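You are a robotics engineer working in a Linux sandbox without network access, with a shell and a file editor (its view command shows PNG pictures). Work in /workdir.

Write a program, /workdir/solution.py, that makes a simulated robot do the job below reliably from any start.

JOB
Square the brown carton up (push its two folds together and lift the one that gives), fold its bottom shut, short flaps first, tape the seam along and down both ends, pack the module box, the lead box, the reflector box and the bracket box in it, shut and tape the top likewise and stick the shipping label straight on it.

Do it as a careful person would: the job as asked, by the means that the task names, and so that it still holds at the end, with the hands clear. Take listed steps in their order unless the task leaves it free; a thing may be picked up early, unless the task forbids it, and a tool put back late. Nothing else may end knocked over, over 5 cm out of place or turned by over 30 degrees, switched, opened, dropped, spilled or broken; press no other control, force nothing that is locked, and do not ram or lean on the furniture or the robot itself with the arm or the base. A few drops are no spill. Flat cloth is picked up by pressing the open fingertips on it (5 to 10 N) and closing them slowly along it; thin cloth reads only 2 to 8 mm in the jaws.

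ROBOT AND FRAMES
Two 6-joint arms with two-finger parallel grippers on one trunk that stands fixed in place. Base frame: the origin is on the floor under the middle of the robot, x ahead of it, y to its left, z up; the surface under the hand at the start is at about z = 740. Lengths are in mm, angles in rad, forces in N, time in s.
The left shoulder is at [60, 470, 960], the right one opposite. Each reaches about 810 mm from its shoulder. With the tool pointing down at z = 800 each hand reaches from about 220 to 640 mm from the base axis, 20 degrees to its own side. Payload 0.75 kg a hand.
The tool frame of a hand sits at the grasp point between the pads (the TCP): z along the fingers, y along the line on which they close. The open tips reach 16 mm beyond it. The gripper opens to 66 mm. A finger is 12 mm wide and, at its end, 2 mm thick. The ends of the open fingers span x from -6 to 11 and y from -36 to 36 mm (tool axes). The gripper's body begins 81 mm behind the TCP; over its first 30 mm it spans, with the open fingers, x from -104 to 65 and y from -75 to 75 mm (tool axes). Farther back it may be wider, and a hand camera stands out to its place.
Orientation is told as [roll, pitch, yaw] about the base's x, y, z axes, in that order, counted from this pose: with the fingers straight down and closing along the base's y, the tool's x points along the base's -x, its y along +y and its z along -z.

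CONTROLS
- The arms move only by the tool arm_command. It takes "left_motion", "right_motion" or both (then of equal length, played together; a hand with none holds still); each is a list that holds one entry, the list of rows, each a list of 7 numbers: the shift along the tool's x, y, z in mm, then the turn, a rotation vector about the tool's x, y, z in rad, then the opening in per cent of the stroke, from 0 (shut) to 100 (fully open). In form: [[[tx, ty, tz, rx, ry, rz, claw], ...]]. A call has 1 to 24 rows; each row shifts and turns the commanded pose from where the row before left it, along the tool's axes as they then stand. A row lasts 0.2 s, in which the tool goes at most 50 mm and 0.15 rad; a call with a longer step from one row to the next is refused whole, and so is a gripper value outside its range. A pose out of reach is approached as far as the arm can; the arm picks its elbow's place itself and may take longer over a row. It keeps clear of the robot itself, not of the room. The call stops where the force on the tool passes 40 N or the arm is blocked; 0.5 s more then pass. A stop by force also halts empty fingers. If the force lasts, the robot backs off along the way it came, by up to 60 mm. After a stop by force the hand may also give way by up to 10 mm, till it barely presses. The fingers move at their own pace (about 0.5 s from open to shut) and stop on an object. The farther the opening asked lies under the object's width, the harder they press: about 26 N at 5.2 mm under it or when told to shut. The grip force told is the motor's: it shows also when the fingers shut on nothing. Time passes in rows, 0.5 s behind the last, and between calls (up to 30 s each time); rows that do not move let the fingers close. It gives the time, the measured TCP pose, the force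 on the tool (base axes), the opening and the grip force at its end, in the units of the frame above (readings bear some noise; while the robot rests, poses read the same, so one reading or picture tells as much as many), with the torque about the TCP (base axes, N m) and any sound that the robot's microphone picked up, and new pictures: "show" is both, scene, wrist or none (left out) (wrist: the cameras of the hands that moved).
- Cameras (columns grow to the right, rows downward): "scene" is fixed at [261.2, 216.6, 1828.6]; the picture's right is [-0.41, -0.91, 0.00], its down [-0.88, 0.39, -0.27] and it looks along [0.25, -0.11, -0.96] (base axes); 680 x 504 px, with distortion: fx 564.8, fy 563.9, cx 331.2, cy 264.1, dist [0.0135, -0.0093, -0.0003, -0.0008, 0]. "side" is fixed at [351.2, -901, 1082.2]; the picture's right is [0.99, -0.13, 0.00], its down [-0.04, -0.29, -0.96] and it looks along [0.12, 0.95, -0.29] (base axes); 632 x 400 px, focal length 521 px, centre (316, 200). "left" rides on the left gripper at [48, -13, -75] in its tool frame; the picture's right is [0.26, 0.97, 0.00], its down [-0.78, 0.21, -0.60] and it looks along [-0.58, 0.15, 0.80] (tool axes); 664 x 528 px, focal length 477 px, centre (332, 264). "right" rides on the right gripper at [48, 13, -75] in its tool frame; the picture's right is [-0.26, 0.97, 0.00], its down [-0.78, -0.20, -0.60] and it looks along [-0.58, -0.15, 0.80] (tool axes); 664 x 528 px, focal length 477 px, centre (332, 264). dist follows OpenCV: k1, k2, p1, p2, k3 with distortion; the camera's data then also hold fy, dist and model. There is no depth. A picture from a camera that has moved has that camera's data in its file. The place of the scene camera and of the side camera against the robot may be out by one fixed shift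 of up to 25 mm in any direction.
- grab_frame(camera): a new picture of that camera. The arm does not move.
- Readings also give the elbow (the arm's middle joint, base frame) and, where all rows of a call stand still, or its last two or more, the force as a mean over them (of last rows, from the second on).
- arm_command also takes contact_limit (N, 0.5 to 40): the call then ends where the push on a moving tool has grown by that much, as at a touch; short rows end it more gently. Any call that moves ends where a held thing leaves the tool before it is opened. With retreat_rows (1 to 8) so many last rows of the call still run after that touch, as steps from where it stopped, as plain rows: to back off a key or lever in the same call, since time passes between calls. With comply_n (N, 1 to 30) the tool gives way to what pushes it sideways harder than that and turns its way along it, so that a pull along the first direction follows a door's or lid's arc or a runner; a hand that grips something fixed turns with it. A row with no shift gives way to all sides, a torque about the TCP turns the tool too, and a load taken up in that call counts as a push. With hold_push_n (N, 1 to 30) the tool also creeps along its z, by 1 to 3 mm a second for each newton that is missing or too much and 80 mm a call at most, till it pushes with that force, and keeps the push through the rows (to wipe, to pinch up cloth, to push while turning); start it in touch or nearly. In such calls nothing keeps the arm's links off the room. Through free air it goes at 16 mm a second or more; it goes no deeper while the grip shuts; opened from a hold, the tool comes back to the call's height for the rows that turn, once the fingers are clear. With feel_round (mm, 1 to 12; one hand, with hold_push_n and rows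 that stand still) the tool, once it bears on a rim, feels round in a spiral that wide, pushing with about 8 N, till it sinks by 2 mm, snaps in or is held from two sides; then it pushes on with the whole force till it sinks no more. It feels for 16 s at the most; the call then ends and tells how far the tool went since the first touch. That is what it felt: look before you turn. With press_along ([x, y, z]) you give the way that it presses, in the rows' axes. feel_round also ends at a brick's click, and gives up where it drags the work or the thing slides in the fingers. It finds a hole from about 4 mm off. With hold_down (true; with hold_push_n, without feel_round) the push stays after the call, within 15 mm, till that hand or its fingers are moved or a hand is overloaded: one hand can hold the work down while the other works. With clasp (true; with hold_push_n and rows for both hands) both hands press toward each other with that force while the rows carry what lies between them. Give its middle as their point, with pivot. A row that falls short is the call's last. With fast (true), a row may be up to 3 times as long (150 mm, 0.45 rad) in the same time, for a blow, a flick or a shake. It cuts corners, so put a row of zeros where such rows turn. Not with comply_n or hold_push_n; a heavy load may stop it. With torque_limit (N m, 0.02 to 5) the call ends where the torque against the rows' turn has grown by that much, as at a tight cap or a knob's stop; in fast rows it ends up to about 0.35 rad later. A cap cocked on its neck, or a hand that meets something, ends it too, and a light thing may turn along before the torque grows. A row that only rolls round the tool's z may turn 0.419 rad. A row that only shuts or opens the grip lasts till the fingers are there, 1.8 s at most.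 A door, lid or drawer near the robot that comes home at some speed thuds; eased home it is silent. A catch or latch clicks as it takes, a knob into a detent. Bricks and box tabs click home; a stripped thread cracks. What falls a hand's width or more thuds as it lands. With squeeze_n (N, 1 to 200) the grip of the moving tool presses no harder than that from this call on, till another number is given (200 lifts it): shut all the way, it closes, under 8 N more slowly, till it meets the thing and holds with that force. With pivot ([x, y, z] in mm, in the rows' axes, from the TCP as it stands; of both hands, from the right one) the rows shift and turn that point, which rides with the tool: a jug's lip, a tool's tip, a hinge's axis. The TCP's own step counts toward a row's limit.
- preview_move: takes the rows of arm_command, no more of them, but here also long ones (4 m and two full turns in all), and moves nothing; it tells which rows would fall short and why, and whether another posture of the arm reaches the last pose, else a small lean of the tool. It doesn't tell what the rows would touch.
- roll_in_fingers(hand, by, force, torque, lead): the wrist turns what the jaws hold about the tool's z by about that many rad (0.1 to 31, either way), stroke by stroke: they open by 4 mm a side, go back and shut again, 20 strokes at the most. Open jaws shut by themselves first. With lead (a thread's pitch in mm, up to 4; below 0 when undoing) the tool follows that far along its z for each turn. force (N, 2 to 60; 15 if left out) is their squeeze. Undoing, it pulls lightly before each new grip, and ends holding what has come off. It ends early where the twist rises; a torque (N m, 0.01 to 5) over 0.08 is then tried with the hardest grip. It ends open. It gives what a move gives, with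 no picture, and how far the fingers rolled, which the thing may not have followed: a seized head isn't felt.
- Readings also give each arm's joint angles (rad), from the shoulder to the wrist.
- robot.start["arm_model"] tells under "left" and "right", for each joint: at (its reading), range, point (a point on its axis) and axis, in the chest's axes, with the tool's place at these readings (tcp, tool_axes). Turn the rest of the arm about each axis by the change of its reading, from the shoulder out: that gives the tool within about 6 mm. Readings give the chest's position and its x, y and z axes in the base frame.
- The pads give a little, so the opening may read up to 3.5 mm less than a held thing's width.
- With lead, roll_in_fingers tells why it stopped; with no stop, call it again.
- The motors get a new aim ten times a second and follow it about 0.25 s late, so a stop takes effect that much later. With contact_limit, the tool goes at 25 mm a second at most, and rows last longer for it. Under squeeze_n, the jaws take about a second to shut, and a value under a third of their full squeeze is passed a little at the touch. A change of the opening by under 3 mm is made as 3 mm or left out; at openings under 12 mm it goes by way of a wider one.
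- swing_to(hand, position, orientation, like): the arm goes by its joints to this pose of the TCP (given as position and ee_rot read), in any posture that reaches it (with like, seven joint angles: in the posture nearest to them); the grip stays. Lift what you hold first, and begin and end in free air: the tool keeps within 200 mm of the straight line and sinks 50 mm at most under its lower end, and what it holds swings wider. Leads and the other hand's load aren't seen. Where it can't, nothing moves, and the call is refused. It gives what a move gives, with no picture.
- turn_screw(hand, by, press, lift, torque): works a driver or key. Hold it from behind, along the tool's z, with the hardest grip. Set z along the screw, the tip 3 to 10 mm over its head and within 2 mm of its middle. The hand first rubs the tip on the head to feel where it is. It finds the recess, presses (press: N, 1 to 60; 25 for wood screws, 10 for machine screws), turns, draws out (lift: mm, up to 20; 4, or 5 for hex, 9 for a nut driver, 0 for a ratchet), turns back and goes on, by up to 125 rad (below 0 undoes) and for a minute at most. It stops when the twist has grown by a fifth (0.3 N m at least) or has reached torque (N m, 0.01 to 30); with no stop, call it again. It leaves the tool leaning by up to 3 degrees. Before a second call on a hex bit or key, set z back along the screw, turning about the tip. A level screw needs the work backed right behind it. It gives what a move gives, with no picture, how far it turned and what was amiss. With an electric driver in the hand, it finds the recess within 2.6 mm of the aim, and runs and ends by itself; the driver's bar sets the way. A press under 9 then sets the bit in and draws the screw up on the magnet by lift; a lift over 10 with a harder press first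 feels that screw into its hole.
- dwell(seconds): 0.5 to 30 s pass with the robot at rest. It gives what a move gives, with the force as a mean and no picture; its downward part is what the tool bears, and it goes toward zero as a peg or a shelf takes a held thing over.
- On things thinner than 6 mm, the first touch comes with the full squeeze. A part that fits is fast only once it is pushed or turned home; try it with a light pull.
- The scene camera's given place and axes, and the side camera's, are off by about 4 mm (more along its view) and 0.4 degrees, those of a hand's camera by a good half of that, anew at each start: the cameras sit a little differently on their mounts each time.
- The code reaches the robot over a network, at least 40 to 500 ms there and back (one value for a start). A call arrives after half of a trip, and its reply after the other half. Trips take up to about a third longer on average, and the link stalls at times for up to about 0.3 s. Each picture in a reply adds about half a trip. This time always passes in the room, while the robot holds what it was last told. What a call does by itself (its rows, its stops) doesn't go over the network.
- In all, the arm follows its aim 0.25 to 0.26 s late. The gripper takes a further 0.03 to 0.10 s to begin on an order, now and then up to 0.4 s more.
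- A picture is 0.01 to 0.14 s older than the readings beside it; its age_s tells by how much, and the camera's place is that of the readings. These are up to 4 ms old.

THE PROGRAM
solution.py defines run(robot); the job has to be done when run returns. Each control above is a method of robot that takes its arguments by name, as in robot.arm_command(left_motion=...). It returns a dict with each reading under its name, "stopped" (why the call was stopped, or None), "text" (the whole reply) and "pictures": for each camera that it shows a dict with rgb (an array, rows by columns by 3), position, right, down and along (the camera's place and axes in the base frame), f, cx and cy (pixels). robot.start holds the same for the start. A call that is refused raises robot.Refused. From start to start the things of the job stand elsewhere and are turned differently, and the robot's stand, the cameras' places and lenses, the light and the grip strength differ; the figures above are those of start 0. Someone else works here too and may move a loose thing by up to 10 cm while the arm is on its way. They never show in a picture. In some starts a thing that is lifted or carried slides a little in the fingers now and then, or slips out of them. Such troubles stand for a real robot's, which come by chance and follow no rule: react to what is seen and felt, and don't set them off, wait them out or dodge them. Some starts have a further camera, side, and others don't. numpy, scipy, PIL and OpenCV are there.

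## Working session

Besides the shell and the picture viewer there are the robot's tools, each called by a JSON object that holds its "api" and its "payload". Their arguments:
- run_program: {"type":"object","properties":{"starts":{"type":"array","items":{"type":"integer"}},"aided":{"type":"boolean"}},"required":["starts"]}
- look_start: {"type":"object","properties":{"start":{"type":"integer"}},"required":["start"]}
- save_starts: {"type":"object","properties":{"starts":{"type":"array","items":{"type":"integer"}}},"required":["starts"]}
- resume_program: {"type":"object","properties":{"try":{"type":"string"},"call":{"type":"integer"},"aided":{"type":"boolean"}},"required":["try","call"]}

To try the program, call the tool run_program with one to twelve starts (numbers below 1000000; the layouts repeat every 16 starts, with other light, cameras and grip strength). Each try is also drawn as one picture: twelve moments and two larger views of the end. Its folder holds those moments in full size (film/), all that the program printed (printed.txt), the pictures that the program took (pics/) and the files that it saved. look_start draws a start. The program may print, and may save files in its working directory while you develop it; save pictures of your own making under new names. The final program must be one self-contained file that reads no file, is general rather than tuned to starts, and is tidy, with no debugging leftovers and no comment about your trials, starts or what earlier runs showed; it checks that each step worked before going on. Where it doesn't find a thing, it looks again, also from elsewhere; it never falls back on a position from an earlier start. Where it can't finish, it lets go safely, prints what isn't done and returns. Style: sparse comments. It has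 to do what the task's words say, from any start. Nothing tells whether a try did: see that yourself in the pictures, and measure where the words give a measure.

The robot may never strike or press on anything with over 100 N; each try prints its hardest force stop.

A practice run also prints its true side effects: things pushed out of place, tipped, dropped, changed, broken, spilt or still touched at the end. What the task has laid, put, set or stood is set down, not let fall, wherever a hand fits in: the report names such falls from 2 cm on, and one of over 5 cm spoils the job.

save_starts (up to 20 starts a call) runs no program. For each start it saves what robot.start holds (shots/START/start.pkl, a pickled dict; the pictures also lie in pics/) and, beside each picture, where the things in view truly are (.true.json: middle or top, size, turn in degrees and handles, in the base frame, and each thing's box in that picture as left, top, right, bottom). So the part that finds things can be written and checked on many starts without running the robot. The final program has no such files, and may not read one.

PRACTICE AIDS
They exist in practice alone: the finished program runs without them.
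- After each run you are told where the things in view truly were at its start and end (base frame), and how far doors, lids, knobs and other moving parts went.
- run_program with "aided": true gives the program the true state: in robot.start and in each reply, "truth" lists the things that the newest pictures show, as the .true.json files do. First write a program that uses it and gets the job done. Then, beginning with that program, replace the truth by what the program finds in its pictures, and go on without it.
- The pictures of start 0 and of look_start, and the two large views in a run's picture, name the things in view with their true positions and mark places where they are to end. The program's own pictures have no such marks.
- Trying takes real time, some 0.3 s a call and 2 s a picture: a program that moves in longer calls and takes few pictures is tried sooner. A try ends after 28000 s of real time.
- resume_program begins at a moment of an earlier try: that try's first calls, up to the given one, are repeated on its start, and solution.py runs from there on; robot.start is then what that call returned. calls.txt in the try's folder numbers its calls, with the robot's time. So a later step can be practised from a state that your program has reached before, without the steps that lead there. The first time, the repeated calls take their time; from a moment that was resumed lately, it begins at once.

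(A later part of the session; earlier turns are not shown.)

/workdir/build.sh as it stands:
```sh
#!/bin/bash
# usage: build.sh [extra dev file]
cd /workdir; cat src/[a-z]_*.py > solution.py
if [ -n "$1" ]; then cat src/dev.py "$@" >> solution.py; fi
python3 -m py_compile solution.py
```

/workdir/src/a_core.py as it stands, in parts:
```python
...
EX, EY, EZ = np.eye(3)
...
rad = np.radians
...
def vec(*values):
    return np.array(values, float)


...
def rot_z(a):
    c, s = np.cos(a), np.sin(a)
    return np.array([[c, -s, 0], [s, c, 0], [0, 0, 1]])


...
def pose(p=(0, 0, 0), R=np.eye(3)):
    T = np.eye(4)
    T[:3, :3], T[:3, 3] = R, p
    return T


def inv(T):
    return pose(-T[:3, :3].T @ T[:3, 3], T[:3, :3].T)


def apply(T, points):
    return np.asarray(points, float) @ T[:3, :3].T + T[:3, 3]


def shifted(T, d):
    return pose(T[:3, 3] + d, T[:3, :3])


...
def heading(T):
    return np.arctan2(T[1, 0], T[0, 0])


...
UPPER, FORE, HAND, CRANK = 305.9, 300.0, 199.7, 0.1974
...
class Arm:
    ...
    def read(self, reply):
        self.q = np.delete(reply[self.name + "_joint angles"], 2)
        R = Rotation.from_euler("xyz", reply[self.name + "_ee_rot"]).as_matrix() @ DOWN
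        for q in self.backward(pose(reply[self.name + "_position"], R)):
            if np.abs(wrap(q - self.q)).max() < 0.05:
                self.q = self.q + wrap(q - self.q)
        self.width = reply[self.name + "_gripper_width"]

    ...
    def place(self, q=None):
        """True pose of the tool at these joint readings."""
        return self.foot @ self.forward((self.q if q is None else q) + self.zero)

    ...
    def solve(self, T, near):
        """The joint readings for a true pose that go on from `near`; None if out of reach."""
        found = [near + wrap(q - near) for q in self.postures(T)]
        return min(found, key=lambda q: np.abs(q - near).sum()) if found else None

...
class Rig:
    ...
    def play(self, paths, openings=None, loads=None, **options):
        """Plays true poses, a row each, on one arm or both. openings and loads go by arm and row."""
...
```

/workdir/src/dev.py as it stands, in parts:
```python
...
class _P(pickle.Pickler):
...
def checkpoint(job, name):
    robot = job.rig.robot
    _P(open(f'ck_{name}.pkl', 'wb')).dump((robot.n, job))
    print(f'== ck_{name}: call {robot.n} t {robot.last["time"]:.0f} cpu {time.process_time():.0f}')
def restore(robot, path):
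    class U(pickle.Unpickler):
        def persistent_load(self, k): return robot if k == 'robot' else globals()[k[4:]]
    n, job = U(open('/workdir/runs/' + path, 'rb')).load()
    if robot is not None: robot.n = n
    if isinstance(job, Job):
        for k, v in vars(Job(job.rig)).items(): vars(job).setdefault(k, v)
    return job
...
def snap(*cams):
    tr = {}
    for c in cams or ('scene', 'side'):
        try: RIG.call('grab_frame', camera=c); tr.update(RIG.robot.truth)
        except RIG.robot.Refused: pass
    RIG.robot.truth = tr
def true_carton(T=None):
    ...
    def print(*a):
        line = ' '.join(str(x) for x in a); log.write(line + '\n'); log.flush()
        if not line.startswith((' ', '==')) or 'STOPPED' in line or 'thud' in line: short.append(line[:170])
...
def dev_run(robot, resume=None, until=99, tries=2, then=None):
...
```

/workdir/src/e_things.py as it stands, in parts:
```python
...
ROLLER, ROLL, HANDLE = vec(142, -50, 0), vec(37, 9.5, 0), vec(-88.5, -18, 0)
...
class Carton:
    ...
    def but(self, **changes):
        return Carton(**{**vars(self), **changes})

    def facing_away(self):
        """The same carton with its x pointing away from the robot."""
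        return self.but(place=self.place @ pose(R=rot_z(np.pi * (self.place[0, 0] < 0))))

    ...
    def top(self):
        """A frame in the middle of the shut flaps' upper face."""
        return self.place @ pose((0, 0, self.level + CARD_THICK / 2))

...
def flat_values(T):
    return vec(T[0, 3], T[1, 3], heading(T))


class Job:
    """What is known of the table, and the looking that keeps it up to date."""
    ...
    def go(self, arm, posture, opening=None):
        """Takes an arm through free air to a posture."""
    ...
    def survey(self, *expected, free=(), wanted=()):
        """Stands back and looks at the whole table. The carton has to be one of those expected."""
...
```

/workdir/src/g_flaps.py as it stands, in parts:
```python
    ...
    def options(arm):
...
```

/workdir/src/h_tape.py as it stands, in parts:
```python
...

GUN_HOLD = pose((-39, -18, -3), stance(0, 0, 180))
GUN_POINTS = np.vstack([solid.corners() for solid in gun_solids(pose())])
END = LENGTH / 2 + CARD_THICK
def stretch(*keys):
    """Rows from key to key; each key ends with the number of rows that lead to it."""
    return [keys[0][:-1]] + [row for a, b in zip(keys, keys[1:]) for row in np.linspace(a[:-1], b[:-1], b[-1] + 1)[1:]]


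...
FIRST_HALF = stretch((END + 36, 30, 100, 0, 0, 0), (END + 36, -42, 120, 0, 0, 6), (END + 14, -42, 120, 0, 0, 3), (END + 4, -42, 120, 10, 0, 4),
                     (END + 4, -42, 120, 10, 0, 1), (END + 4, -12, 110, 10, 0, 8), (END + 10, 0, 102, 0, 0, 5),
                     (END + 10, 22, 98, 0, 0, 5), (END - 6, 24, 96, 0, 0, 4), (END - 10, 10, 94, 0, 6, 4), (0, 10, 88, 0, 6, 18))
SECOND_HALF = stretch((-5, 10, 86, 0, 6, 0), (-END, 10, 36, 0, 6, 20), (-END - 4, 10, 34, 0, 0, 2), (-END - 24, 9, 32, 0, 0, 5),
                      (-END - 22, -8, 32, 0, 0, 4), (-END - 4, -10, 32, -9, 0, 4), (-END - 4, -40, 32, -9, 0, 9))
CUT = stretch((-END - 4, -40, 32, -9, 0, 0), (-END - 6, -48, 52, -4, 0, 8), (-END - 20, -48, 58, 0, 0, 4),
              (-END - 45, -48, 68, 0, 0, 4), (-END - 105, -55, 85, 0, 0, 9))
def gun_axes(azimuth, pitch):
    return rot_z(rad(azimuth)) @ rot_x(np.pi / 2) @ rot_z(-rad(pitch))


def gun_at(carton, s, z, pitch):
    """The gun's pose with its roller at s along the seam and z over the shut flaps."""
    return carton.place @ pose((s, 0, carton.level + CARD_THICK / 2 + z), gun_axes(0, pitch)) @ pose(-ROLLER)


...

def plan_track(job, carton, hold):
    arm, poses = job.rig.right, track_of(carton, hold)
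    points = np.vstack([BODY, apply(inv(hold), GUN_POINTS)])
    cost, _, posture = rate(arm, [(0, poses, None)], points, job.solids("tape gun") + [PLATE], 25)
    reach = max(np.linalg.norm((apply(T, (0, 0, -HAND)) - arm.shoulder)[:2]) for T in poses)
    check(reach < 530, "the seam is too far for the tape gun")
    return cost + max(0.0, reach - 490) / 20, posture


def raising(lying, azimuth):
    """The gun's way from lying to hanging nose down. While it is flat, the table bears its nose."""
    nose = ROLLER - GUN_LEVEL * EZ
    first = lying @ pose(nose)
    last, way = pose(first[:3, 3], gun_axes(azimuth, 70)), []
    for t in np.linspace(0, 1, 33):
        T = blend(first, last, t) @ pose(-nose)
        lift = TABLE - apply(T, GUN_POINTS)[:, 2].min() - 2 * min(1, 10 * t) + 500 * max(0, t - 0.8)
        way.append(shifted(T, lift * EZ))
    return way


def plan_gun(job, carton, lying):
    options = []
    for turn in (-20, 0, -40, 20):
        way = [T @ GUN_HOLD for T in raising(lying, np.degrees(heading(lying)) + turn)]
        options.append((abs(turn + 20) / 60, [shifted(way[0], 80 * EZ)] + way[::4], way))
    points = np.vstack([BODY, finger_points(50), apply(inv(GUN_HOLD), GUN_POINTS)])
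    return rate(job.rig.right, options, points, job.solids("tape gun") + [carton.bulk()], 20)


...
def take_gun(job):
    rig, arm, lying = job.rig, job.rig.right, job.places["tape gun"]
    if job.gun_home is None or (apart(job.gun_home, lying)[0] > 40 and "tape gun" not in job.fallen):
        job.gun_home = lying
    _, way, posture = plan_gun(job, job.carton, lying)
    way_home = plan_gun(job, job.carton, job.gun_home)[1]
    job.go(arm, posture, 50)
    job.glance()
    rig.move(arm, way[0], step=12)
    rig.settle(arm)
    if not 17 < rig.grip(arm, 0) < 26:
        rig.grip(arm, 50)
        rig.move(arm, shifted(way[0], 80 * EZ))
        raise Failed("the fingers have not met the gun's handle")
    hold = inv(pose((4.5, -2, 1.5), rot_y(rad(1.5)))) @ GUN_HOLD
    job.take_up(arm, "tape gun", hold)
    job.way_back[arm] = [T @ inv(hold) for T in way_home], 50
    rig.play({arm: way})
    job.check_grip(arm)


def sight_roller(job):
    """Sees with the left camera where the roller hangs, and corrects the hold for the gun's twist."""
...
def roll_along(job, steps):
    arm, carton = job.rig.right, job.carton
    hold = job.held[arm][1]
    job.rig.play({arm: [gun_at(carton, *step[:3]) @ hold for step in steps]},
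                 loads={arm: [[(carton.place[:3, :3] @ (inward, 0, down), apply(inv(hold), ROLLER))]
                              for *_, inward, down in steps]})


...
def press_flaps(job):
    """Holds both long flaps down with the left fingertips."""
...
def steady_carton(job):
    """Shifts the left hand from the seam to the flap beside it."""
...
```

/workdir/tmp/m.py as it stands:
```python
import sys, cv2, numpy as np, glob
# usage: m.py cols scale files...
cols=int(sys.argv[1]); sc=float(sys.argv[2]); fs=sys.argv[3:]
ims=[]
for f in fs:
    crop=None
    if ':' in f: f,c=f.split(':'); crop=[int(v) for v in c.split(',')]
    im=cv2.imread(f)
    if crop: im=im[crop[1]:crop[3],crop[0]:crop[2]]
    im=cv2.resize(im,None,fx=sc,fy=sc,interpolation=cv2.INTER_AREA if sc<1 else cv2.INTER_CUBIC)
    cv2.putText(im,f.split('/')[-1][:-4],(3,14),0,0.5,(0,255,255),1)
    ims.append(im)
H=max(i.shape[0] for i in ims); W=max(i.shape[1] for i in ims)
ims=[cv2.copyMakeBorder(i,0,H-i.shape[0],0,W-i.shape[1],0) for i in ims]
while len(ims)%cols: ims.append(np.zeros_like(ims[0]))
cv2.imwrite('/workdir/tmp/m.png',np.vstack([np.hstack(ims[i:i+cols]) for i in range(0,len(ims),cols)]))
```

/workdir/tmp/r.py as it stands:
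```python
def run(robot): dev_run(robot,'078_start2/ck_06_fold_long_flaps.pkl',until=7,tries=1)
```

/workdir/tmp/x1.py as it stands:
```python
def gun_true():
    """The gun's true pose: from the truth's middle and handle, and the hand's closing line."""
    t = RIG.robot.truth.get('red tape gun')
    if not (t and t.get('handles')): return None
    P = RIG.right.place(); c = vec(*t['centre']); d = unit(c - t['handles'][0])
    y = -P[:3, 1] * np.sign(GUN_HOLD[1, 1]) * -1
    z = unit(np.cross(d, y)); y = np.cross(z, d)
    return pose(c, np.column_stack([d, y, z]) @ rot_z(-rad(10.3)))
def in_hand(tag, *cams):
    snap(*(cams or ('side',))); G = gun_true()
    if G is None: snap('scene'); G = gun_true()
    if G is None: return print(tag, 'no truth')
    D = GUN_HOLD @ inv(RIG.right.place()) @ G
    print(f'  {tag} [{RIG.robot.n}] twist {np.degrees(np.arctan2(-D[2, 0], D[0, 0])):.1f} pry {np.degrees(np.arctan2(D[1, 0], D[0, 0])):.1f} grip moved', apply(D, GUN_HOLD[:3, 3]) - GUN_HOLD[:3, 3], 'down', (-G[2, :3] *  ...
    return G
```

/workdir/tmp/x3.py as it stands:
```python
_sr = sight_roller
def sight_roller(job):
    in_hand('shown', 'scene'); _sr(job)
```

View /workdir/tmp/m.png

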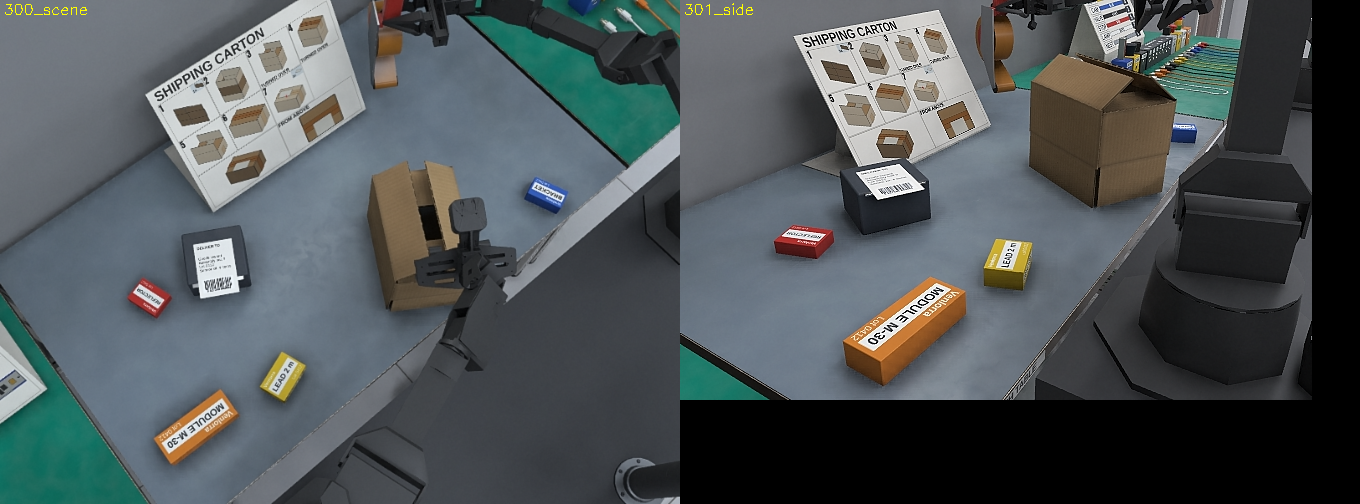

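```bash
cd /workdir; python3 - <<'EOF'
s=open('src/h_tape.py').read()
s=s.replace('''def plan_track(job, carton, hold):''','''def outreach(arm, poses):
    """How far out from the shoulder the wrist gets; far out, the shoulder cannot lift the gun."""
    return max(np.linalg.norm((apply(T, (0, 0, -HAND)) - arm.shoulder)[:2]) for T in poses)


def plan_track(job, carton, hold):''')
s=s.replace('''    reach = max(np.linalg.norm((apply(T, (0, 0, -HAND)) - arm.shoulder)[:2]) for T in poses)
''','''    reach = outreach(arm, poses)
''')
s=s.replace('''def raising(lying, azimuth):
    """The gun's way from lying to hanging nose down. While it is flat, the table bears its nose."""''','''def raising(lying, azimuth, slide):
    """The gun's way from lying to hanging nose down. While it is flat, the table bears its nose, which slides back."""''')
s=s.replace("pose(first[:3, 3], gun_axes(azimuth, 70)), []","pose(first[:3, 3] - slide * lying[:3, 0], gun_axes(azimuth, 70)), []")
s=s.replace('''        way = [T @ GUN_HOLD for T in raising(lying, np.degrees(heading(lying)) + turn)]
        options.append((abs(turn + 20) / 60, [shifted(way[0], 80 * EZ)] + way[::4], way))
''','''        for slide in (70, 130, 190):
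            way = [T @ GUN_HOLD for T in raising(lying, np.degrees(heading(lying)) + turn, slide)]
            cost = abs(turn + 20) / 60 + slide / 400 + max(0.0, outreach(job.rig.right, way[8:]) - 440) / 40
            options.append((cost, [shifted(way[0], 80 * EZ)] + way[::4], way))
''')
open('src/h_tape.py','w').write(s)
EOF
python3 - <<'EOF'
exec(open('/workdir/tmp/lib.py').read())
job=restore(None,'082_start2/ck_failed.pkl'); a=job.rig.right
c,way,q=plan_gun(job,job.carton,job.gun_home); print(c)
for T in way[::4]:
    q=a.solve(T,q); print(T[:3,3].round(), np.degrees(q).round(), round(outreach(a,[T])))
TR=pickle.load(open('/workdir/tmp/layouts.pkl','rb'))
for n in range(16):
    L=TR[n]; print(n,'edge',L['edge'],'board',np.round(L['board'][:2]),'carton',(vec(*L['carton'])*(1,1,57.3)).round(),*[k[:3]+str((flat_values(T)*(1,1,57.3)).round().astype(int)) for k,T in L['places'].items()])
EOF
./build.sh tmp/x1.py tmp/x3.py tmp/r.py
```

```text
1.6651855601728376
[ 483. -231.  766.] [  29.   42.   85.    2.   55. -150.] 485
[ 476. -212.  789.] [  26.   39.   85.   17.   57. -152.] 484
[ 474. -200.  817.] [  23.   37.   87.   31.   59. -154.] 478
[ 476. -194.  846.] [  19.   35.   89.   45.   61. -156.] 469
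[ 480. -197.  873.] [  15.   33.   93.   59.   64. -159.] 457
[ 486. -208.  896.] [  11.   31.   98.   72.   66. -161.] 441
[ 491. -226.  914.] [   7.   31.  103.   85.   70. -164.] 422
[ 495. -249.  964.] [   3.   26.  109.   95.   75. -160.] 398
[ 495. -277. 1031.] [  -0.   17.  114.  105.   77. -151.] 370
0 edge 302.0 board [785.  -0.] carton [414.  85.  25.] mod[348 312 -66] lea[496 306  88] ref[ 594  490 -179] bra[ 415 -430   11] lab[661 228  -1] tap[ 470 -245   14]
1 edge 294.0 board [780.  37.] carton [475. 155.   0.] mod[365 415 -88] lea[ 509  433 -116] ref[ 497  560 -174] bra[ 362 -408   43] lab[605 370   0] tap[ 504 -209    0]
2 edge 242.0 board [730.  49.] carton [434. 128. -18.] mod[379 539  88] lea[351 355 -70] ref[652 462  18] bra[ 300 -324   22] lab[594 327 -29] tap[ 517 -215    0]
3 edge 188.0 board [672.  63.] carton [389. 115. -20.] mod[260 458  68] lea[380 381 -32] ref[375 489 -90] bra[ 369 -328   10] lab[555 377 -17] tap[ 490 -178    4]
4 edge 282.0 board [766.   3.] carton [475. 105.   0.] mod[410 472  82] lea[669 140  77] ref[529 462  18] bra[ 380 -439  107] lab[605 320   0] tap[ 504 -260    0]
5 edge 230.0 board [696. -29.] carton [397. 156.   4.] mod[350 440 -79] lea[591 152  21] ref[460 347 139] bra[ 334 -355  131] lab[569 412  -8] tap[ 492 -162   10]
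6 edge 192.0 board [ 647. -156.] carton [312.  40.   3.] mod[263 326 -69] lea[422 255   1] ref[ 386  406 -109] bra[ 359 -483  117] lab[520 287   8] tap[ 361 -323    3]
7 edge 254.0 board [729.  66.] carton [390.  10.  15.] mod[347 305 -90] lea[ 455  212 -175] ref[412 448  27] bra[ 306 -480  -87] lab[574 325 -29] tap[ 513 -335   15]
8 edge 288.0 board [ 774. -161.] carton [475. -45.   0.] mod[356 291  65] lea[506 115  91] ref[483 235 -49] bra[ 482 -531  168] lab[605 170   0] tap[ 504 -410    0]
9 edge 232.0 board [672. -27.] carton [430.  44. -11.] mod[310 286 111] lea[ 417  284 -106] ref[403 440 -19] bra[ 435 -485   88] lab[600 293  -1] tap[ 460 -315    0]
10 edge 244.0 board [ 690. -210.] carton [440.  -4.  13.] mod[535 323 170] lea[294 340  82] ref[ 410  229 -180] bra[ 412 -549   47] lab[583 154   4] tap[ 550 -354   13]
11 edge 262.0 board [747. -41.] carton [425.  55.  -0.] mod[315 315 -88] lea[408 321  24] ref[430 435 -18] bra[ 387 -498  164] lab[555 270   0] tap[ 454 -310    0]
12 edge 294.0 board [769. -24.] carton [428.  97.  19.] mod[378 320 -80] lea[484 361 -14] ref[497 474   7] bra[ 534 -449  -41] lab[637 297  11] tap[ 556 -261  -22]
13 edge 246.0 board [732. -50.] carton [425.  55.   0.] mod[ 305  272 -105] lea[445 244 174] ref[401 463  10] bra[ 419 -461   79] lab[555 270   0] tap[ 454 -310    0]
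14 edge 294.0 board [728. -85.] carton [439. 115.   0.] mod[376 404 -98] lea[511 316 -26] ref[514 432 161] bra[ 437 -406   -1] lab[636 352 -23] tap[ 519 -266    1]
15 edge 226.0 board [660. -91.] carton [449.  54.  -2.] mod[278 418 -91] lea[ 460  279 -127] ref[ 390  435 -119] bra[ 369 -460 -141] lab[600 267  -7] tap[ 463 -312   -2]
```

{"api": "resume_program", "payload": {"try": "078_start2", "call": 223, "aided": true}}

```text
start 2: the program ran to its end; ended at 811 s after 77 calls; force stops 0; side effects: none; picture: runs/083_start2/film.png
truly, at the start (base frame, mm): brown carton middle [434.0, 128.0, 742.0], turned -108.0 degrees; module box middle [379.0, 539.0, 758.0], turned 88.0 degrees; brown carton inside top [391.0, 142.0, 818.0], turned -108.0 degrees; lead box middle [351.0, 355.0, 755.0], turned -70.0 degrees; reflector box middle [652.0, 462.0, 751.0], turned 18.0 degrees; bracket box middle [300.0, -324.0, 756.0], turned 22.0 degrees; shipping label middle [594.0, 327.0, 815.0], turned -119.0 degrees; brown carton back bottom flap middle [304.0, 12.0, 751.0], turned to 0.0 degrees (shut 90.0, open 0.0); brown carton right bottom flap middle [297.0, -23.0, 744.0], turned to -0.0 degrees (shut 90.0, open 0.0); brown carton back wall middle [388.0, -15.0, 751.0], turned to 178.0 degrees (shut 90.0, open 0.0); brown carton front bottom flap middle [349.0, 155.0, 742.0], turned to 0.0 degrees (shut 90.0, open 0.0); brown carton left bottom flap middle [364.0, 187.0, 748.0], turned to 0.0 degrees (shut 90.0, open 0.0); brown carton back top flap middle [473.0, -42.0, 751.0], turned to 0.0 degrees (shut 90.0, open 0.0); brown carton left wall middle [445.0, 162.0, 748.0], turned to 2.0 degrees (shut 90.0, open 0.0); brown carton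 front top flap middle [519.0, 101.0, 742.0], turned to 0.0 degrees (shut 90.0, open 0.0); brown carton left top flap middle [525.0, 136.0, 748.0], turned to 0.0 degrees (shut 90.0, open 0.0)
truly, at the end (base frame, mm): brown carton middle [339.0, -78.0, 866.0], turned -30.0 degrees; module box middle [379.0, 539.0, 758.0], turned 88.0 degrees; brown carton inside top [378.0, -12.0, 911.0], turned -30.0 degrees; lead box middle [351.0, 355.0, 755.0], turned -70.0 degrees; reflector box middle [652.0, 462.0, 751.0], turned 18.0 degrees; bracket box middle [300.0, -324.0, 756.0], turned 22.0 degrees; shipping label middle [594.0, 327.0, 815.0], turned -119.0 degrees; brown carton left wall middle [284.0, 44.0, 866.0], turned to 87.9 degrees (shut 90.0, open 0.0); brown carton left bottom flap middle [316.0, 23.0, 913.0], turned to 90.0 degrees (shut 90.0, open 0.0); brown carton back bottom flap middle [402.0, 19.0, 917.0], turned to 90.3 degrees (shut 90.0, open 0.0); brown carton left top flap middle [283.0, 44.0, 782.0], turned to -0.3 degrees (shut 90.0, open 0.0); brown carton back wall middle [421.0, 52.0, 866.0], turned to 92.1 degrees (shut 90.0, open 0.0); brown carton front bottom flap middle [358.0, -45.0, 917.0], turned to 90.2 degrees (shut 90.0, open 0.0); brown carton back top flap middle [421.0, 51.0, 778.0], turned to 1.0 degrees (shut 90.0, open 0.0); brown carton right bottom flap middle [444.0, -49.0, 913.0], turned to 90.0 degrees (shut 90.0, open 0.0); brown carton right wall middle [477.0, -69.0, 866.0], turned to 87.9 degrees (shut 90.0, open 0.0)
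truly, parts that move: brown carton back bottom flap turns from 90 (shut) to 0 (open) degrees: 0 at the start, 0 to 90.3 on the way, 90.3 at the end; brown carton right bottom flap turns from 90 (shut) to 0 (open) degrees: -0 at the start, -0 to 90.2 on the way, 90 at the end; brown carton back wall turns from 90 (shut) to 0 (open) degrees: 178 at the start, 91.9 to 178 on the way, 92.1 at the end; brown carton front bottom flap turns from 90 (shut) to 0 (open) degrees: 0 at the start, 0 to 90.3 on the way, 90.2 at the end; brown carton left bottom flap turns from 90 (shut) to 0 (open) degrees: 0 at the start, 0 to 90.2 on the way, 90 at the end; brown carton back top flap turns from 90 (shut) to 0 (open) degrees: 0 at the start, -0.2 to 1 on the way, 1 at the end; brown carton left wall turns from 90 (shut) to 0 (open) degrees: 2 at the start, 2 to 88.1 on the way, 87.9 at the end; brown carton front top flap turns from 90 (shut) to 0 (open) degrees: 0 at the start, 0 to 0 on the way, 0 at the end
  survey [230] [385. -16.] az -31 177 th 90 short 88 long 70 | true [([338.0, -79.0, 866.0], -30.0, 90)]
  glance [235] | true [379. -14. 866.] az -30 axis [   0    0 -100] th 88 bb=53 fb=53 lb=88 rb=88
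  glance [247] | true [379. -14. 866.] az -30 axis [   0    0 -100] th 88 bb=53 fb=53 lb=88 rb=88
  shown [255] twist 4.1 pry 0.2 grip moved [ 5.2 -4.9  2.9] down [98. 17.  4.] q [ 23.  20.  88. -67. -37.  75.]
  roller 0.0 -10.0 0.77
   #258 arm_command: heard: rip
   #259 arm_command: heard: rip, rip, rip
   #270 arm_command: heard: rip, rip, rip
   #272 arm_command: heard: snap
  survey [291] [385. -15.] az -31 177 th 90 short 88 long 89 | true [([339.0, -78.0, 866.0], -30.0, 90)] tape gun [ 536.9 -210.8   -0.2]
tape seam: the tape does not run along the seam and down both ends
GAVE UP Failed('the tape does not run along the seam and down both ends') ['tape_seam:2165', 'check:20']
== ck_failed: call 298 t 810 cpu 3
end [300] | true [380. -13. 866.] az -30 axis [   0    0 -100] th 88 bb=90 fb=90 lb=90 rb=90
```

```bash
cd /workdir; R=runs/083_start2/pics; ls $R | grep png | tail -8 | tr '\n' ' '; python3 tmp/m.py 3 0.8 $(ls $R/*_left.png | tail -2) $(ls $R/*_scene.png | tail -1) $(ls $R/*_side.png | tail -1) $(ls $R/*_right.png | tail -1)
```

```text
295_scene.png 303_scene.png 304_left.png 340_scene.png 341_scene.png 347_left.png 348_scene.png 349_side.png ls: cannot access 'runs/083_start2/pics/*_right.png': No such file or directory
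```

View /workdir/tmp/m.png

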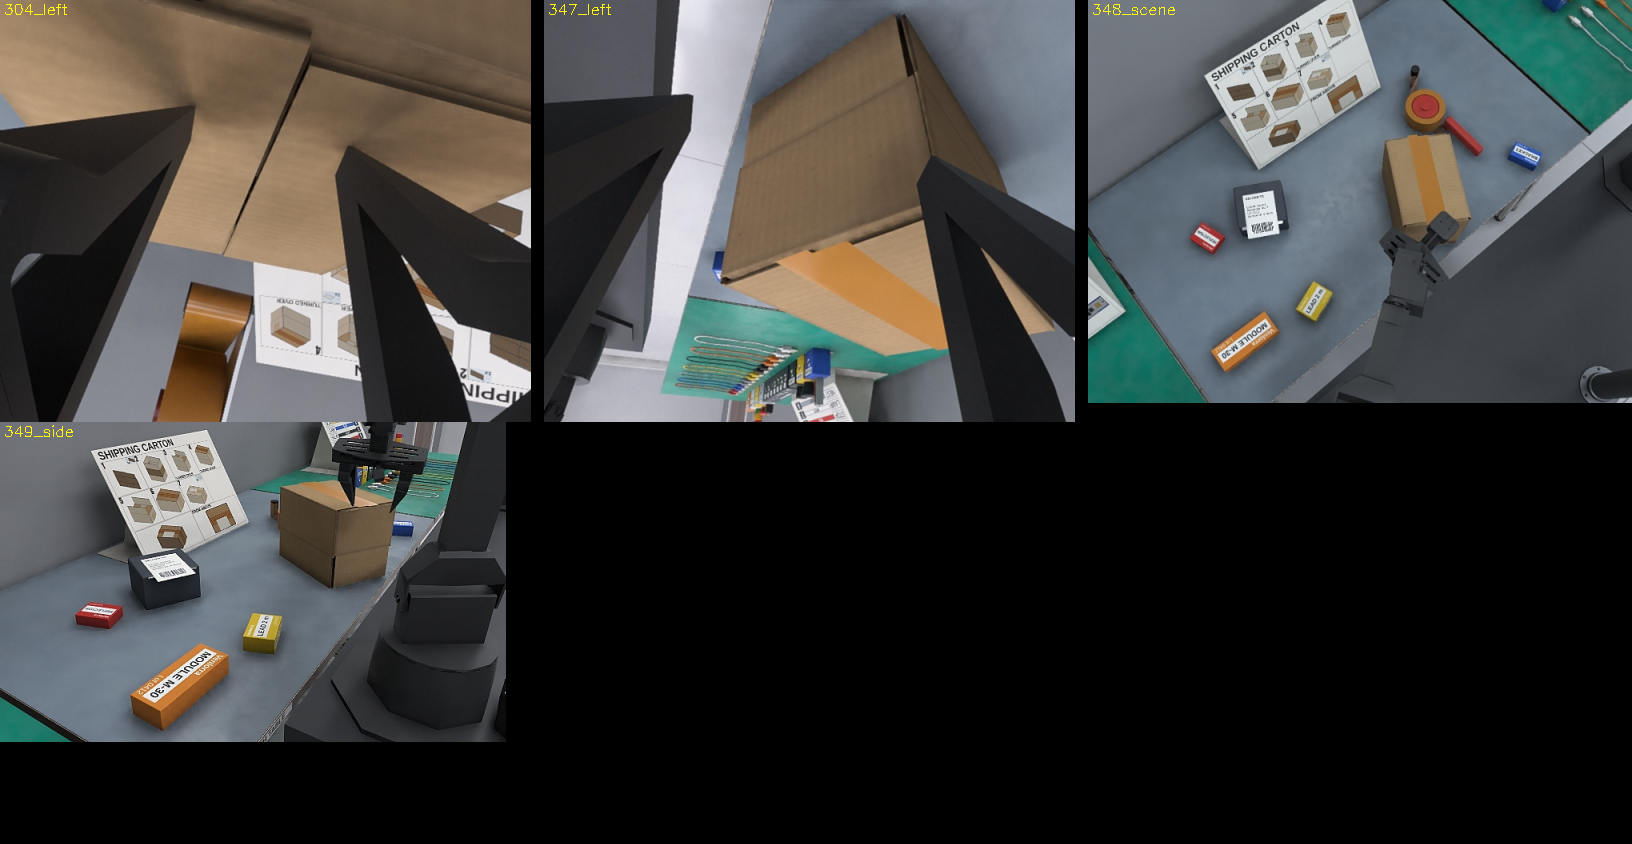

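```bash
cd /workdir; cat > tmp/x3.py <<'EOF'
def where(job, tag):
    snap('scene'); G = gun_true()
    if G is None: snap('side'); G = gun_true()
    if G is None: return print(tag, 'no truth')
    D = GUN_HOLD @ inv(RIG.right.place()) @ G; top = job.carton.top()
    t = RIG.robot.truth; C, _ = true_carton()
    if C is not None: job.true_top = pose((*C[:2, 3], top[2, 3]), top[:3, :3])
    L = inv(getattr(job, 'true_top', top)); hold = job.held[RIG.right][1]
    print(f'  {tag} [{RIG.robot.n}] pry {np.degrees(np.arctan2(D[1, 0], D[0, 0])):.1f} true roller', apply(L @ G, ROLLER).round(), 'by readings', apply(L @ RIG.right.place() @ inv(hold), ROLLER).round(), 'w', RIG.right.width, 'F', RIG.robot.last['right_contact_force'], RIG.heard[-20:]); RIG.heard = ''
def stepwise(job, steps, n):
    for k in range(0, len(steps), n):
        roll_along(job, steps[k:k + n]); where(job, str(vec(*steps[k:k + n][-1]).round()))
def probe(job):
    rig = job.rig; left, right = rig.arms
    job.survey(job.carton.but(long=50.0), free=('long',)); job.carton = job.carton.facing_away()
    take_gun(job); press_flaps(job)
    job.go(right, plan_track(job, job.carton, job.held[right][1])[1]); sight_roller(job)
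    checkpoint(job, '06_shown'); where(job, 'shown')
    roll_along(job, FIRST_HALF[:11]); stepwise(job, FIRST_HALF[11:31], 4); roll_along(job, FIRST_HALF[31:])
    steady_carton(job); roll_along(job, SECOND_HALF[:21])
    checkpoint(job, '06_edge'); where(job, 'edge')
    stepwise(job, SECOND_HALF[21:], 4); snap('side')
EOF
cat > tmp/r.py <<'EOF'
def run(robot): dev_run(robot,'078_start2/ck_06_fold_long_flaps.pkl',until=6,tries=1,then=probe)
EOF
./build.sh tmp/x1.py tmp/x3.py tmp/r.py
```

```text
(no output)
```

{"api": "resume_program", "payload": {"try": "078_start2", "call": 223, "aided": true}}

```text
start 2: the program ran to its end; ended at 772 s after 71 calls; force stops 0; side effects: wp carton back bottom is still touched; wp gun is still touched; wp gun does not stay where it was left; picture: runs/084_start2/film.png
truly, at the start (base frame, mm): brown carton middle [434.0, 128.0, 742.0], turned -108.0 degrees; module box middle [379.0, 539.0, 758.0], turned 88.0 degrees; brown carton inside top [391.0, 142.0, 818.0], turned -108.0 degrees; lead box middle [351.0, 355.0, 755.0], turned -70.0 degrees; reflector box middle [652.0, 462.0, 751.0], turned 18.0 degrees; bracket box middle [300.0, -324.0, 756.0], turned 22.0 degrees; shipping label middle [594.0, 327.0, 815.0], turned -119.0 degrees; brown carton back bottom flap middle [304.0, 12.0, 751.0], turned to 0.0 degrees (shut 90.0, open 0.0); brown carton right bottom flap middle [297.0, -23.0, 744.0], turned to -0.0 degrees (shut 90.0, open 0.0); brown carton back wall middle [388.0, -15.0, 751.0], turned to 178.0 degrees (shut 90.0, open 0.0); brown carton front bottom flap middle [349.0, 155.0, 742.0], turned to 0.0 degrees (shut 90.0, open 0.0); brown carton left bottom flap middle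 [364.0, 187.0, 748.0], turned to 0.0 degrees (shut 90.0, open 0.0); brown carton back top flap middle [473.0, -42.0, 751.0], turned to 0.0 degrees (shut 90.0, open 0.0); brown carton left wall middle [445.0, 162.0, 748.0], turned to 2.0 degrees (shut 90.0, open 0.0); brown carton front top flap middle [519.0, 101.0, 742.0], turned to 0.0 degrees (shut 90.0, open 0.0); brown carton left top flap middle [525.0, 136.0, 748.0], turned to 0.0 degrees (shut 90.0, open 0.0)
truly, at the end (base frame, mm): brown carton middle [339.0, -79.0, 866.0], turned -30.0 degrees; module box middle [379.0, 539.0, 758.0], turned 88.0 degrees; brown carton inside top [377.0, -13.0, 911.0], turned -30.0 degrees; lead box middle [351.0, 355.0, 755.0], turned -70.0 degrees; reflector box middle [652.0, 462.0, 751.0], turned 18.0 degrees; bracket box middle [300.0, -324.0, 756.0], turned 22.0 degrees; shipping label middle [594.0, 327.0, 815.0], turned -119.0 degrees; brown carton back bottom flap middle [401.0, 18.0, 917.0], turned to 90.3 degrees (shut 90.0, open 0.0); brown carton back wall middle [421.0, 51.0, 866.0], turned to 92.2 degrees (shut 90.0, open 0.0); red tape gun middle [216.0, 89.0, 985.0], turned -33.0 degrees; brown carton right bottom flap middle [444.0, -50.0, 913.0], turned to 90.0 degrees (shut 90.0, open 0.0); brown carton left bottom flap middle [315.0, 22.0, 913.0], turned to 90.0 degrees (shut 90.0, open 0.0); brown carton front bottom flap middle [358.0, -46.0, 917.0], turned to 90.2 degrees (shut 90.0, open 0.0); brown carton right wall middle [476.0, -70.0, 866.0], turned to 87.8 degrees (shut 90.0, open 0.0); brown carton left wall middle [283.0, 42.0, 866.0], turned to 87.8 degrees (shut 90.0, open 0.0); brown carton back top flap middle [421.0, 51.0, 778.0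], turned to 0.0 degrees (shut 90.0, open 0.0)
truly, parts that move: brown carton back bottom flap turns from 90 (shut) to 0 (open) degrees: 0 at the start, 0 to 90.3 on the way, 90.3 at the end; brown carton right bottom flap turns from 90 (shut) to 0 (open) degrees: -0 at the start, -0 to 90.2 on the way, 90 at the end; brown carton back wall turns from 90 (shut) to 0 (open) degrees: 178 at the start, 91.9 to 178 on the way, 92.2 at the end; brown carton front bottom flap turns from 90 (shut) to 0 (open) degrees: 0 at the start, 0 to 90.3 on the way, 90.2 at the end; brown carton left bottom flap turns from 90 (shut) to 0 (open) degrees: 0 at the start, 0 to 90.1 on the way, 90 at the end; brown carton back top flap turns from 90 (shut) to 0 (open) degrees: 0 at the start, -0.5 to 0.5 on the way, 0 at the end; brown carton left wall turns from 90 (shut) to 0 (open) degrees: 2 at the start, 2 to 88.1 on the way, 87.8 at the end; brown carton front top flap turns from 90 (shut) to 0 (open) degrees: 0 at the start, 0 to 0 on the way, 0 at the end
  survey [230] [385. -16.] az -31 177 th 90 short 88 long 70 | true [([338.0, -79.0, 866.0], -30.0, 90)]
  glance [235] | true [379. -14. 866.] az -30 axis [   0    0 -100] th 88 bb=53 fb=53 lb=88 rb=88
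  glance [247] | true [379. -14. 866.] az -30 axis [   0    0 -100] th 88 bb=53 fb=53 lb=88 rb=88
  roller 0.0 -1.0 0.77
== ck_06_shown: call 255 t 723 cpu 2
  shown [256] pry 0.3 true roller [152.   0.  29.] by readings [153.   2.  31.] w 21.9 F [1.8, 0.5, 0.4] 
  [117. -42. 120.  10.   0.] [259] pry 8.8 true roller [127.   4. -64.] by readings [107.   3. -46.] w 23.8 F [15.1, 1.9, -7.5] 
  [117. -27. 115.  10.   0.] [261] pry 9.5 true roller [127.   7. -49.] by readings [103.   4. -31.] w 23.9 F [14.6, 2.5, -8.2] 
  [117. -12. 110.  10.   0.] [263] pry 10.1 true roller [128.   7. -31.] by readings [102.   4. -15.] w 23.9 F [13.9, 3.6, -7.4] 
  [122.  -2. 104.   2.   0.] [265] pry 2.9 true roller [127.   8. -15.] by readings [122.   2.  -8.] w 22.2 F [11.0, 3.9, -7.8] 
  [123.  13. 100.   0.   0.] [267] pry 1.3 true roller [129.   8.   5.] by readings [128.  -0.   9.] w 21.9 F [0.4, -0.4, -10.1] 
   #268 arm_command: heard: rip, rip
   #269 arm_command: heard: rip, rip
   #280 arm_command: heard: rip, rip, rip
== ck_06_edge: call 280 t 761 cpu 2
  edge [281] pry 1.8 true roller [-101.   -2.   13.] by readings [-104.   -1.    9.] w 22.0 F [1.0, -9.8, 1.9] heard: rip, rip, rip
  [-125.   10.   33.    0.    0.] [283] pry 0.3 true roller [-122.   -2.    8.] by readings [-121.   -0.    7.] w 21.9 F [0.4, -10.2, -3.8] 
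  [-137.    5.   32.    0.    0.] [285] pry 0.1 true roller [-134.   -3.    4.] by readings [-132.    0.    3.] w 21.9 F [0.2, 0.6, 0.6] 
  [-131.   -8.   32.   -2.    0.] [287] pry -0.1 true roller [-125.    1.  -11.] by readings [-123.    1.  -11.] w 21.9 F [-1.8, 11.0, -6.4] 
  [-117.  -13.   32.   -9.    0.] [289] pry -12.6 true roller [-126.    0.  -44.] by readings [-96.   0. -15.] w 25.1 F [-1.7, 4.3, -0.7] 
  [-117.  -27.   32.   -9.    0.] [291] pry -12.4 true roller [-125.    2.  -54.] by readings [-96.   2. -25.] w 25.1 F [-2.5, 3.3, 0.3] 
  [-117.  -40.   32.   -9.    0.] [293] pry -12.3 true roller [-125.    2.  -68.] by readings [-95.   1. -39.] w 25.1 F [-2.3, 3.9, 0.3]
```

```bash
cd /workdir; R=runs/084_start2/pics; python3 tmp/m.py 2 2.2 $(ls $R/*_side.png | tail -1):330,0,632,230 $(ls $R/*_scene.png | tail -1):330,110,600,390
```

```text
(no output)
```

View /workdir/tmp/m.png

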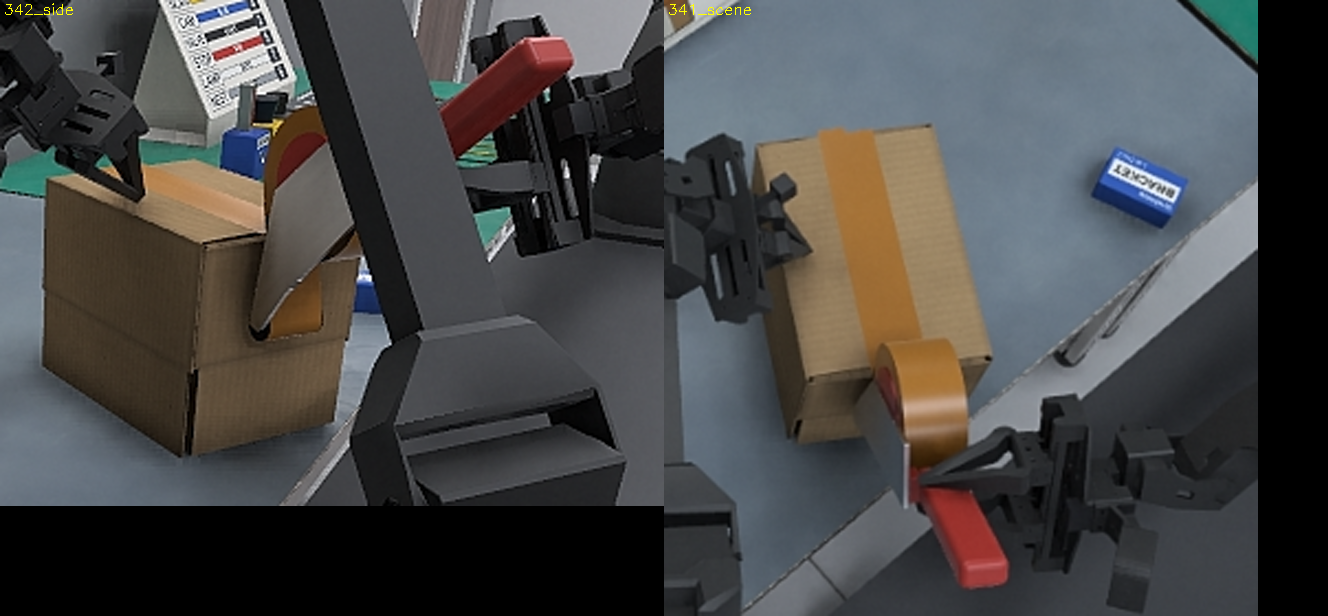

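```bash
cd /workdir; sed -i 's/^GUN_HOLD = pose((-39, -18, -3)/GUN_HOLD = pose((-39, -18, -11.5)/; s/if not 17 < rig.grip(arm, 0) < 26/if not 15 < rig.grip(arm, 0) < 26/' src/h_tape.py
cat >> tmp/x3.py <<'EOF'
def probe(job):
    rig = job.rig; left, right = rig.arms
    job.survey(job.carton.but(long=50.0), free=('long',)); job.carton = job.carton.facing_away()
    take_gun(job); press_flaps(job)
    job.go(right, plan_track(job, job.carton, job.held[right][1])[1]); sight_roller(job)
    checkpoint(job, '06_shown'); in_hand('shown', 'scene', 'right')
    roll_along(job, FIRST_HALF[:11]); stepwise(job, FIRST_HALF[11:27], 8); roll_along(job, FIRST_HALF[27:])
    steady_carton(job); roll_along(job, SECOND_HALF[:21])
    checkpoint(job, '06_edge')
    roll_along(job, SECOND_HALF[21:33]); stepwise(job, SECOND_HALF[33:], 6); roll_along(job, CUT); snap('side')
EOF
./build.sh tmp/x1.py tmp/x3.py tmp/r.py
```

```text
(no output)
```

{"api": "resume_program", "payload": {"try": "078_start2", "call": 223, "aided": true}}

```text
start 2: the program ran to its end; ended at 774 s after 60 calls; force stops 0; side effects: wp carton back bottom is still touched; wp gun is still touched; picture: runs/085_start2/film.png
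truly, at the start (base frame, mm): brown carton middle [434.0, 128.0, 742.0], turned -108.0 degrees; module box middle [379.0, 539.0, 758.0], turned 88.0 degrees; brown carton inside top [391.0, 142.0, 818.0], turned -108.0 degrees; lead box middle [351.0, 355.0, 755.0], turned -70.0 degrees; reflector box middle [652.0, 462.0, 751.0], turned 18.0 degrees; bracket box middle [300.0, -324.0, 756.0], turned 22.0 degrees; shipping label middle [594.0, 327.0, 815.0], turned -119.0 degrees; brown carton back bottom flap middle [304.0, 12.0, 751.0], turned to 0.0 degrees (shut 90.0, open 0.0); brown carton right bottom flap middle [297.0, -23.0, 744.0], turned to -0.0 degrees (shut 90.0, open 0.0); brown carton back wall middle [388.0, -15.0, 751.0], turned to 178.0 degrees (shut 90.0, open 0.0); brown carton front bottom flap middle [349.0, 155.0, 742.0], turned to 0.0 degrees (shut 90.0, open 0.0); brown carton left bottom flap middle [364.0, 187.0, 748.0], turned to 0.0 degrees (shut 90.0, open 0.0); brown carton back top flap middle [473.0, -42.0, 751.0], turned to 0.0 degrees (shut 90.0, open 0.0); brown carton left wall middle [445.0, 162.0, 748.0], turned to 2.0 degrees (shut 90.0, open 0.0); brown carton front top flap middle [519.0, 101.0, 742.0], turned to 0.0 degrees (shut 90.0, open 0.0); brown carton left top flap middle [525.0, 136.0, 748.0], turned to 0.0 degrees (shut 90.0, open 0.0)
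truly, at the end (base frame, mm): brown carton middle [338.0, -80.0, 866.0], turned -30.0 degrees; module box middle [379.0, 539.0, 758.0], turned 88.0 degrees; brown carton inside top [377.0, -14.0, 911.0], turned -30.0 degrees; lead box middle [351.0, 355.0, 755.0], turned -70.0 degrees; reflector box middle [652.0, 462.0, 751.0], turned 18.0 degrees; bracket box middle [300.0, -324.0, 756.0], turned 22.0 degrees; shipping label middle [594.0, 327.0, 815.0], turned -119.0 degrees; brown carton back bottom flap middle [401.0, 17.0, 917.0], turned to 90.3 degrees (shut 90.0, open 0.0); brown carton back wall middle [420.0, 50.0, 866.0], turned to 92.2 degrees (shut 90.0, open 0.0); red tape gun middle [230.0, 88.0, 1009.0], turned 53.0 degrees; brown carton right bottom flap middle [443.0, -51.0, 913.0], turned to 90.0 degrees (shut 90.0, open 0.0); brown carton left bottom flap middle [315.0, 21.0, 913.0], turned to 90.0 degrees (shut 90.0, open 0.0); brown carton front bottom flap middle [353.0, -54.0, 940.0], turned to 53.0 degrees (shut 90.0, open 0.0); brown carton right wall middle [476.0, -71.0, 866.0], turned to 87.8 degrees (shut 90.0, open 0.0); brown carton left wall middle [282.0, 41.0, 866.0], turned to 87.8 degrees (shut 90.0, open 0.0); brown carton back top flap middle [420.0, 51.0, 778.0], turned to -1.0 degrees (shut 90.0, open 0.0)
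truly, parts that move: brown carton back bottom flap turns from 90 (shut) to 0 (open) degrees: 0 at the start, 0 to 90.3 on the way, 90.3 at the end; brown carton right bottom flap turns from 90 (shut) to 0 (open) degrees: -0 at the start, -0 to 90.1 on the way, 90 at the end; brown carton back wall turns from 90 (shut) to 0 (open) degrees: 178 at the start, 91.9 to 178 on the way, 92.2 at the end; brown carton front bottom flap turns from 90 (shut) to 0 (open) degrees: 0 at the start, 0 to 90.3 on the way, 53 at the end; brown carton left bottom flap turns from 90 (shut) to 0 (open) degrees: 0 at the start, 0 to 90.3 on the way, 90 at the end; brown carton back top flap turns from 90 (shut) to 0 (open) degrees: 0 at the start, -1 to 0.3 on the way, -1 at the end; brown carton left wall turns from 90 (shut) to 0 (open) degrees: 2 at the start, 2 to 88.1 on the way, 87.8 at the end; brown carton front top flap turns from 90 (shut) to 0 (open) degrees: 0 at the start, 0 to 0 on the way, 0 at the end
  survey [230] [385. -16.] az -31 177 th 90 short 88 long 70 | true [([338.0, -79.0, 866.0], -30.0, 90)]
  glance [235] | true [379. -14. 866.] az -30 axis [   0    0 -100] th 88 bb=53 fb=53 lb=88 rb=88
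  glance [247] | true [379. -14. 866.] az -30 axis [   0    0 -100] th 88 bb=53 fb=53 lb=88 rb=88
  roller 5.0 13.0 0.73
== ck_06_shown: call 255 t 725 cpu 1
  shown [257] twist -3.4 pry 0.4 grip moved [ 2.3 -3.7  0.7] down [98. 16. -9.] q [ 23.  21.  86. -68. -37.  76.]
   #259 arm_command: heard: rip
  [117. -27. 115.  10.   0.] [260] pry 8.9 true roller [127.   8. -46.] by readings [105.   1. -31.] w 23.8 F [13.4, 2.7, -9.5] heard: rip
  [122.  -2. 104.   2.   0.] [262] pry 2.7 true roller [127.  19. -12.] by readings [121.   2.  -8.] w 22.2 F [11.3, 3.9, -7.5] 
   #264 arm_command: heard: snap
== ck_06_edge: call 275 t 760 cpu 2
  [-117.  -20.   32.   -9.    0.] [278] pry -9.6 true roller [-125.   17.  -39.] by readings [-99.   4. -18.] w 24.1 F [-3.4, 4.6, 0.7] heard: snap
  [-117.  -40.   32.   -9.    0.] [280] pry -9.9 true roller [-125.   16.  -60.] by readings [-98.   3. -39.] w 24.1 F [-2.6, 3.4, 1.1]
```

```bash
cd /workdir
sed -i 's/^GUN_HOLD = pose((-39, -18, -11.5)/GUN_HOLD = pose((-39, -18, -3)/; s/if not 15 < rig.grip(arm, 0) < 26/if not 17 < rig.grip(arm, 0) < 26/' src/h_tape.py
cat >> tmp/x3.py <<'EOF'
def roll2(job, steps, n=99):
    arm, carton = job.rig.right, job.carton
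    hold = job.held[arm][1]
    for k in range(0, len(steps), n):
        part = steps[k:k + n]
        job.rig.play({arm: [gun_at(carton, *st[:3]) @ hold @ pose(R=rot_z(rad(st[3]))) for st in part]},
                 loads={arm: [[(carton.place[:3, :3] @ (inward, 0, down), apply(inv(hold), ROLLER))] for *_, inward, down in part]})
        where(job, str(vec(*part[-1]).round()))
def probe(job):
    rig = job.rig; left, right = rig.arms
    roll_along(job, SECOND_HALF[21:]); where(job, 'old')
    roll2(job, stretch((-END - 4, -40, 32, 0, -9, 0, 0), (-END - 20, -42, 28, 0, 0, 0, 5), (-END - 50, -35, 24, 0, 0, 0, 5))); snap('side')
    roll2(job, stretch((-END - 50, -35, 24, 0, 0, 0, 0), (-END - 22, -14, 20, 0, 0, 0, 6), (-END - 12, -14, 20, 0, 0, 0, 3)))
    roll2(job, stretch((-END - 12, -14, 20, 0, 0, 0, 0), (-END - 12, -14, 20, -4, -3, 0, 3), (-END - 12, -14, 20, -20, -4.5, 0, 5), (-END - 12, -45, 29, -20, -4.5, 0, 8))[1:], 8)
    roll2(job, stretch((-END - 12, -45, 29, -20, -4.5, 0, 0), (-END - 12, -45, 29, -4, -3, 0, 5), (-END - 20, -45, 29, 0, 0, 0, 3), (-END - 60, -40, 29, 0, 0, 0, 6))); snap('side')
EOF
cat > tmp/r.py <<'EOF'
def run(robot): dev_run(robot,'084_start2/ck_06_edge.pkl',until=6,tries=1,then=probe)
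EOF
./build.sh tmp/x1.py tmp/x3.py tmp/r.py
```

```text
(no output)
```

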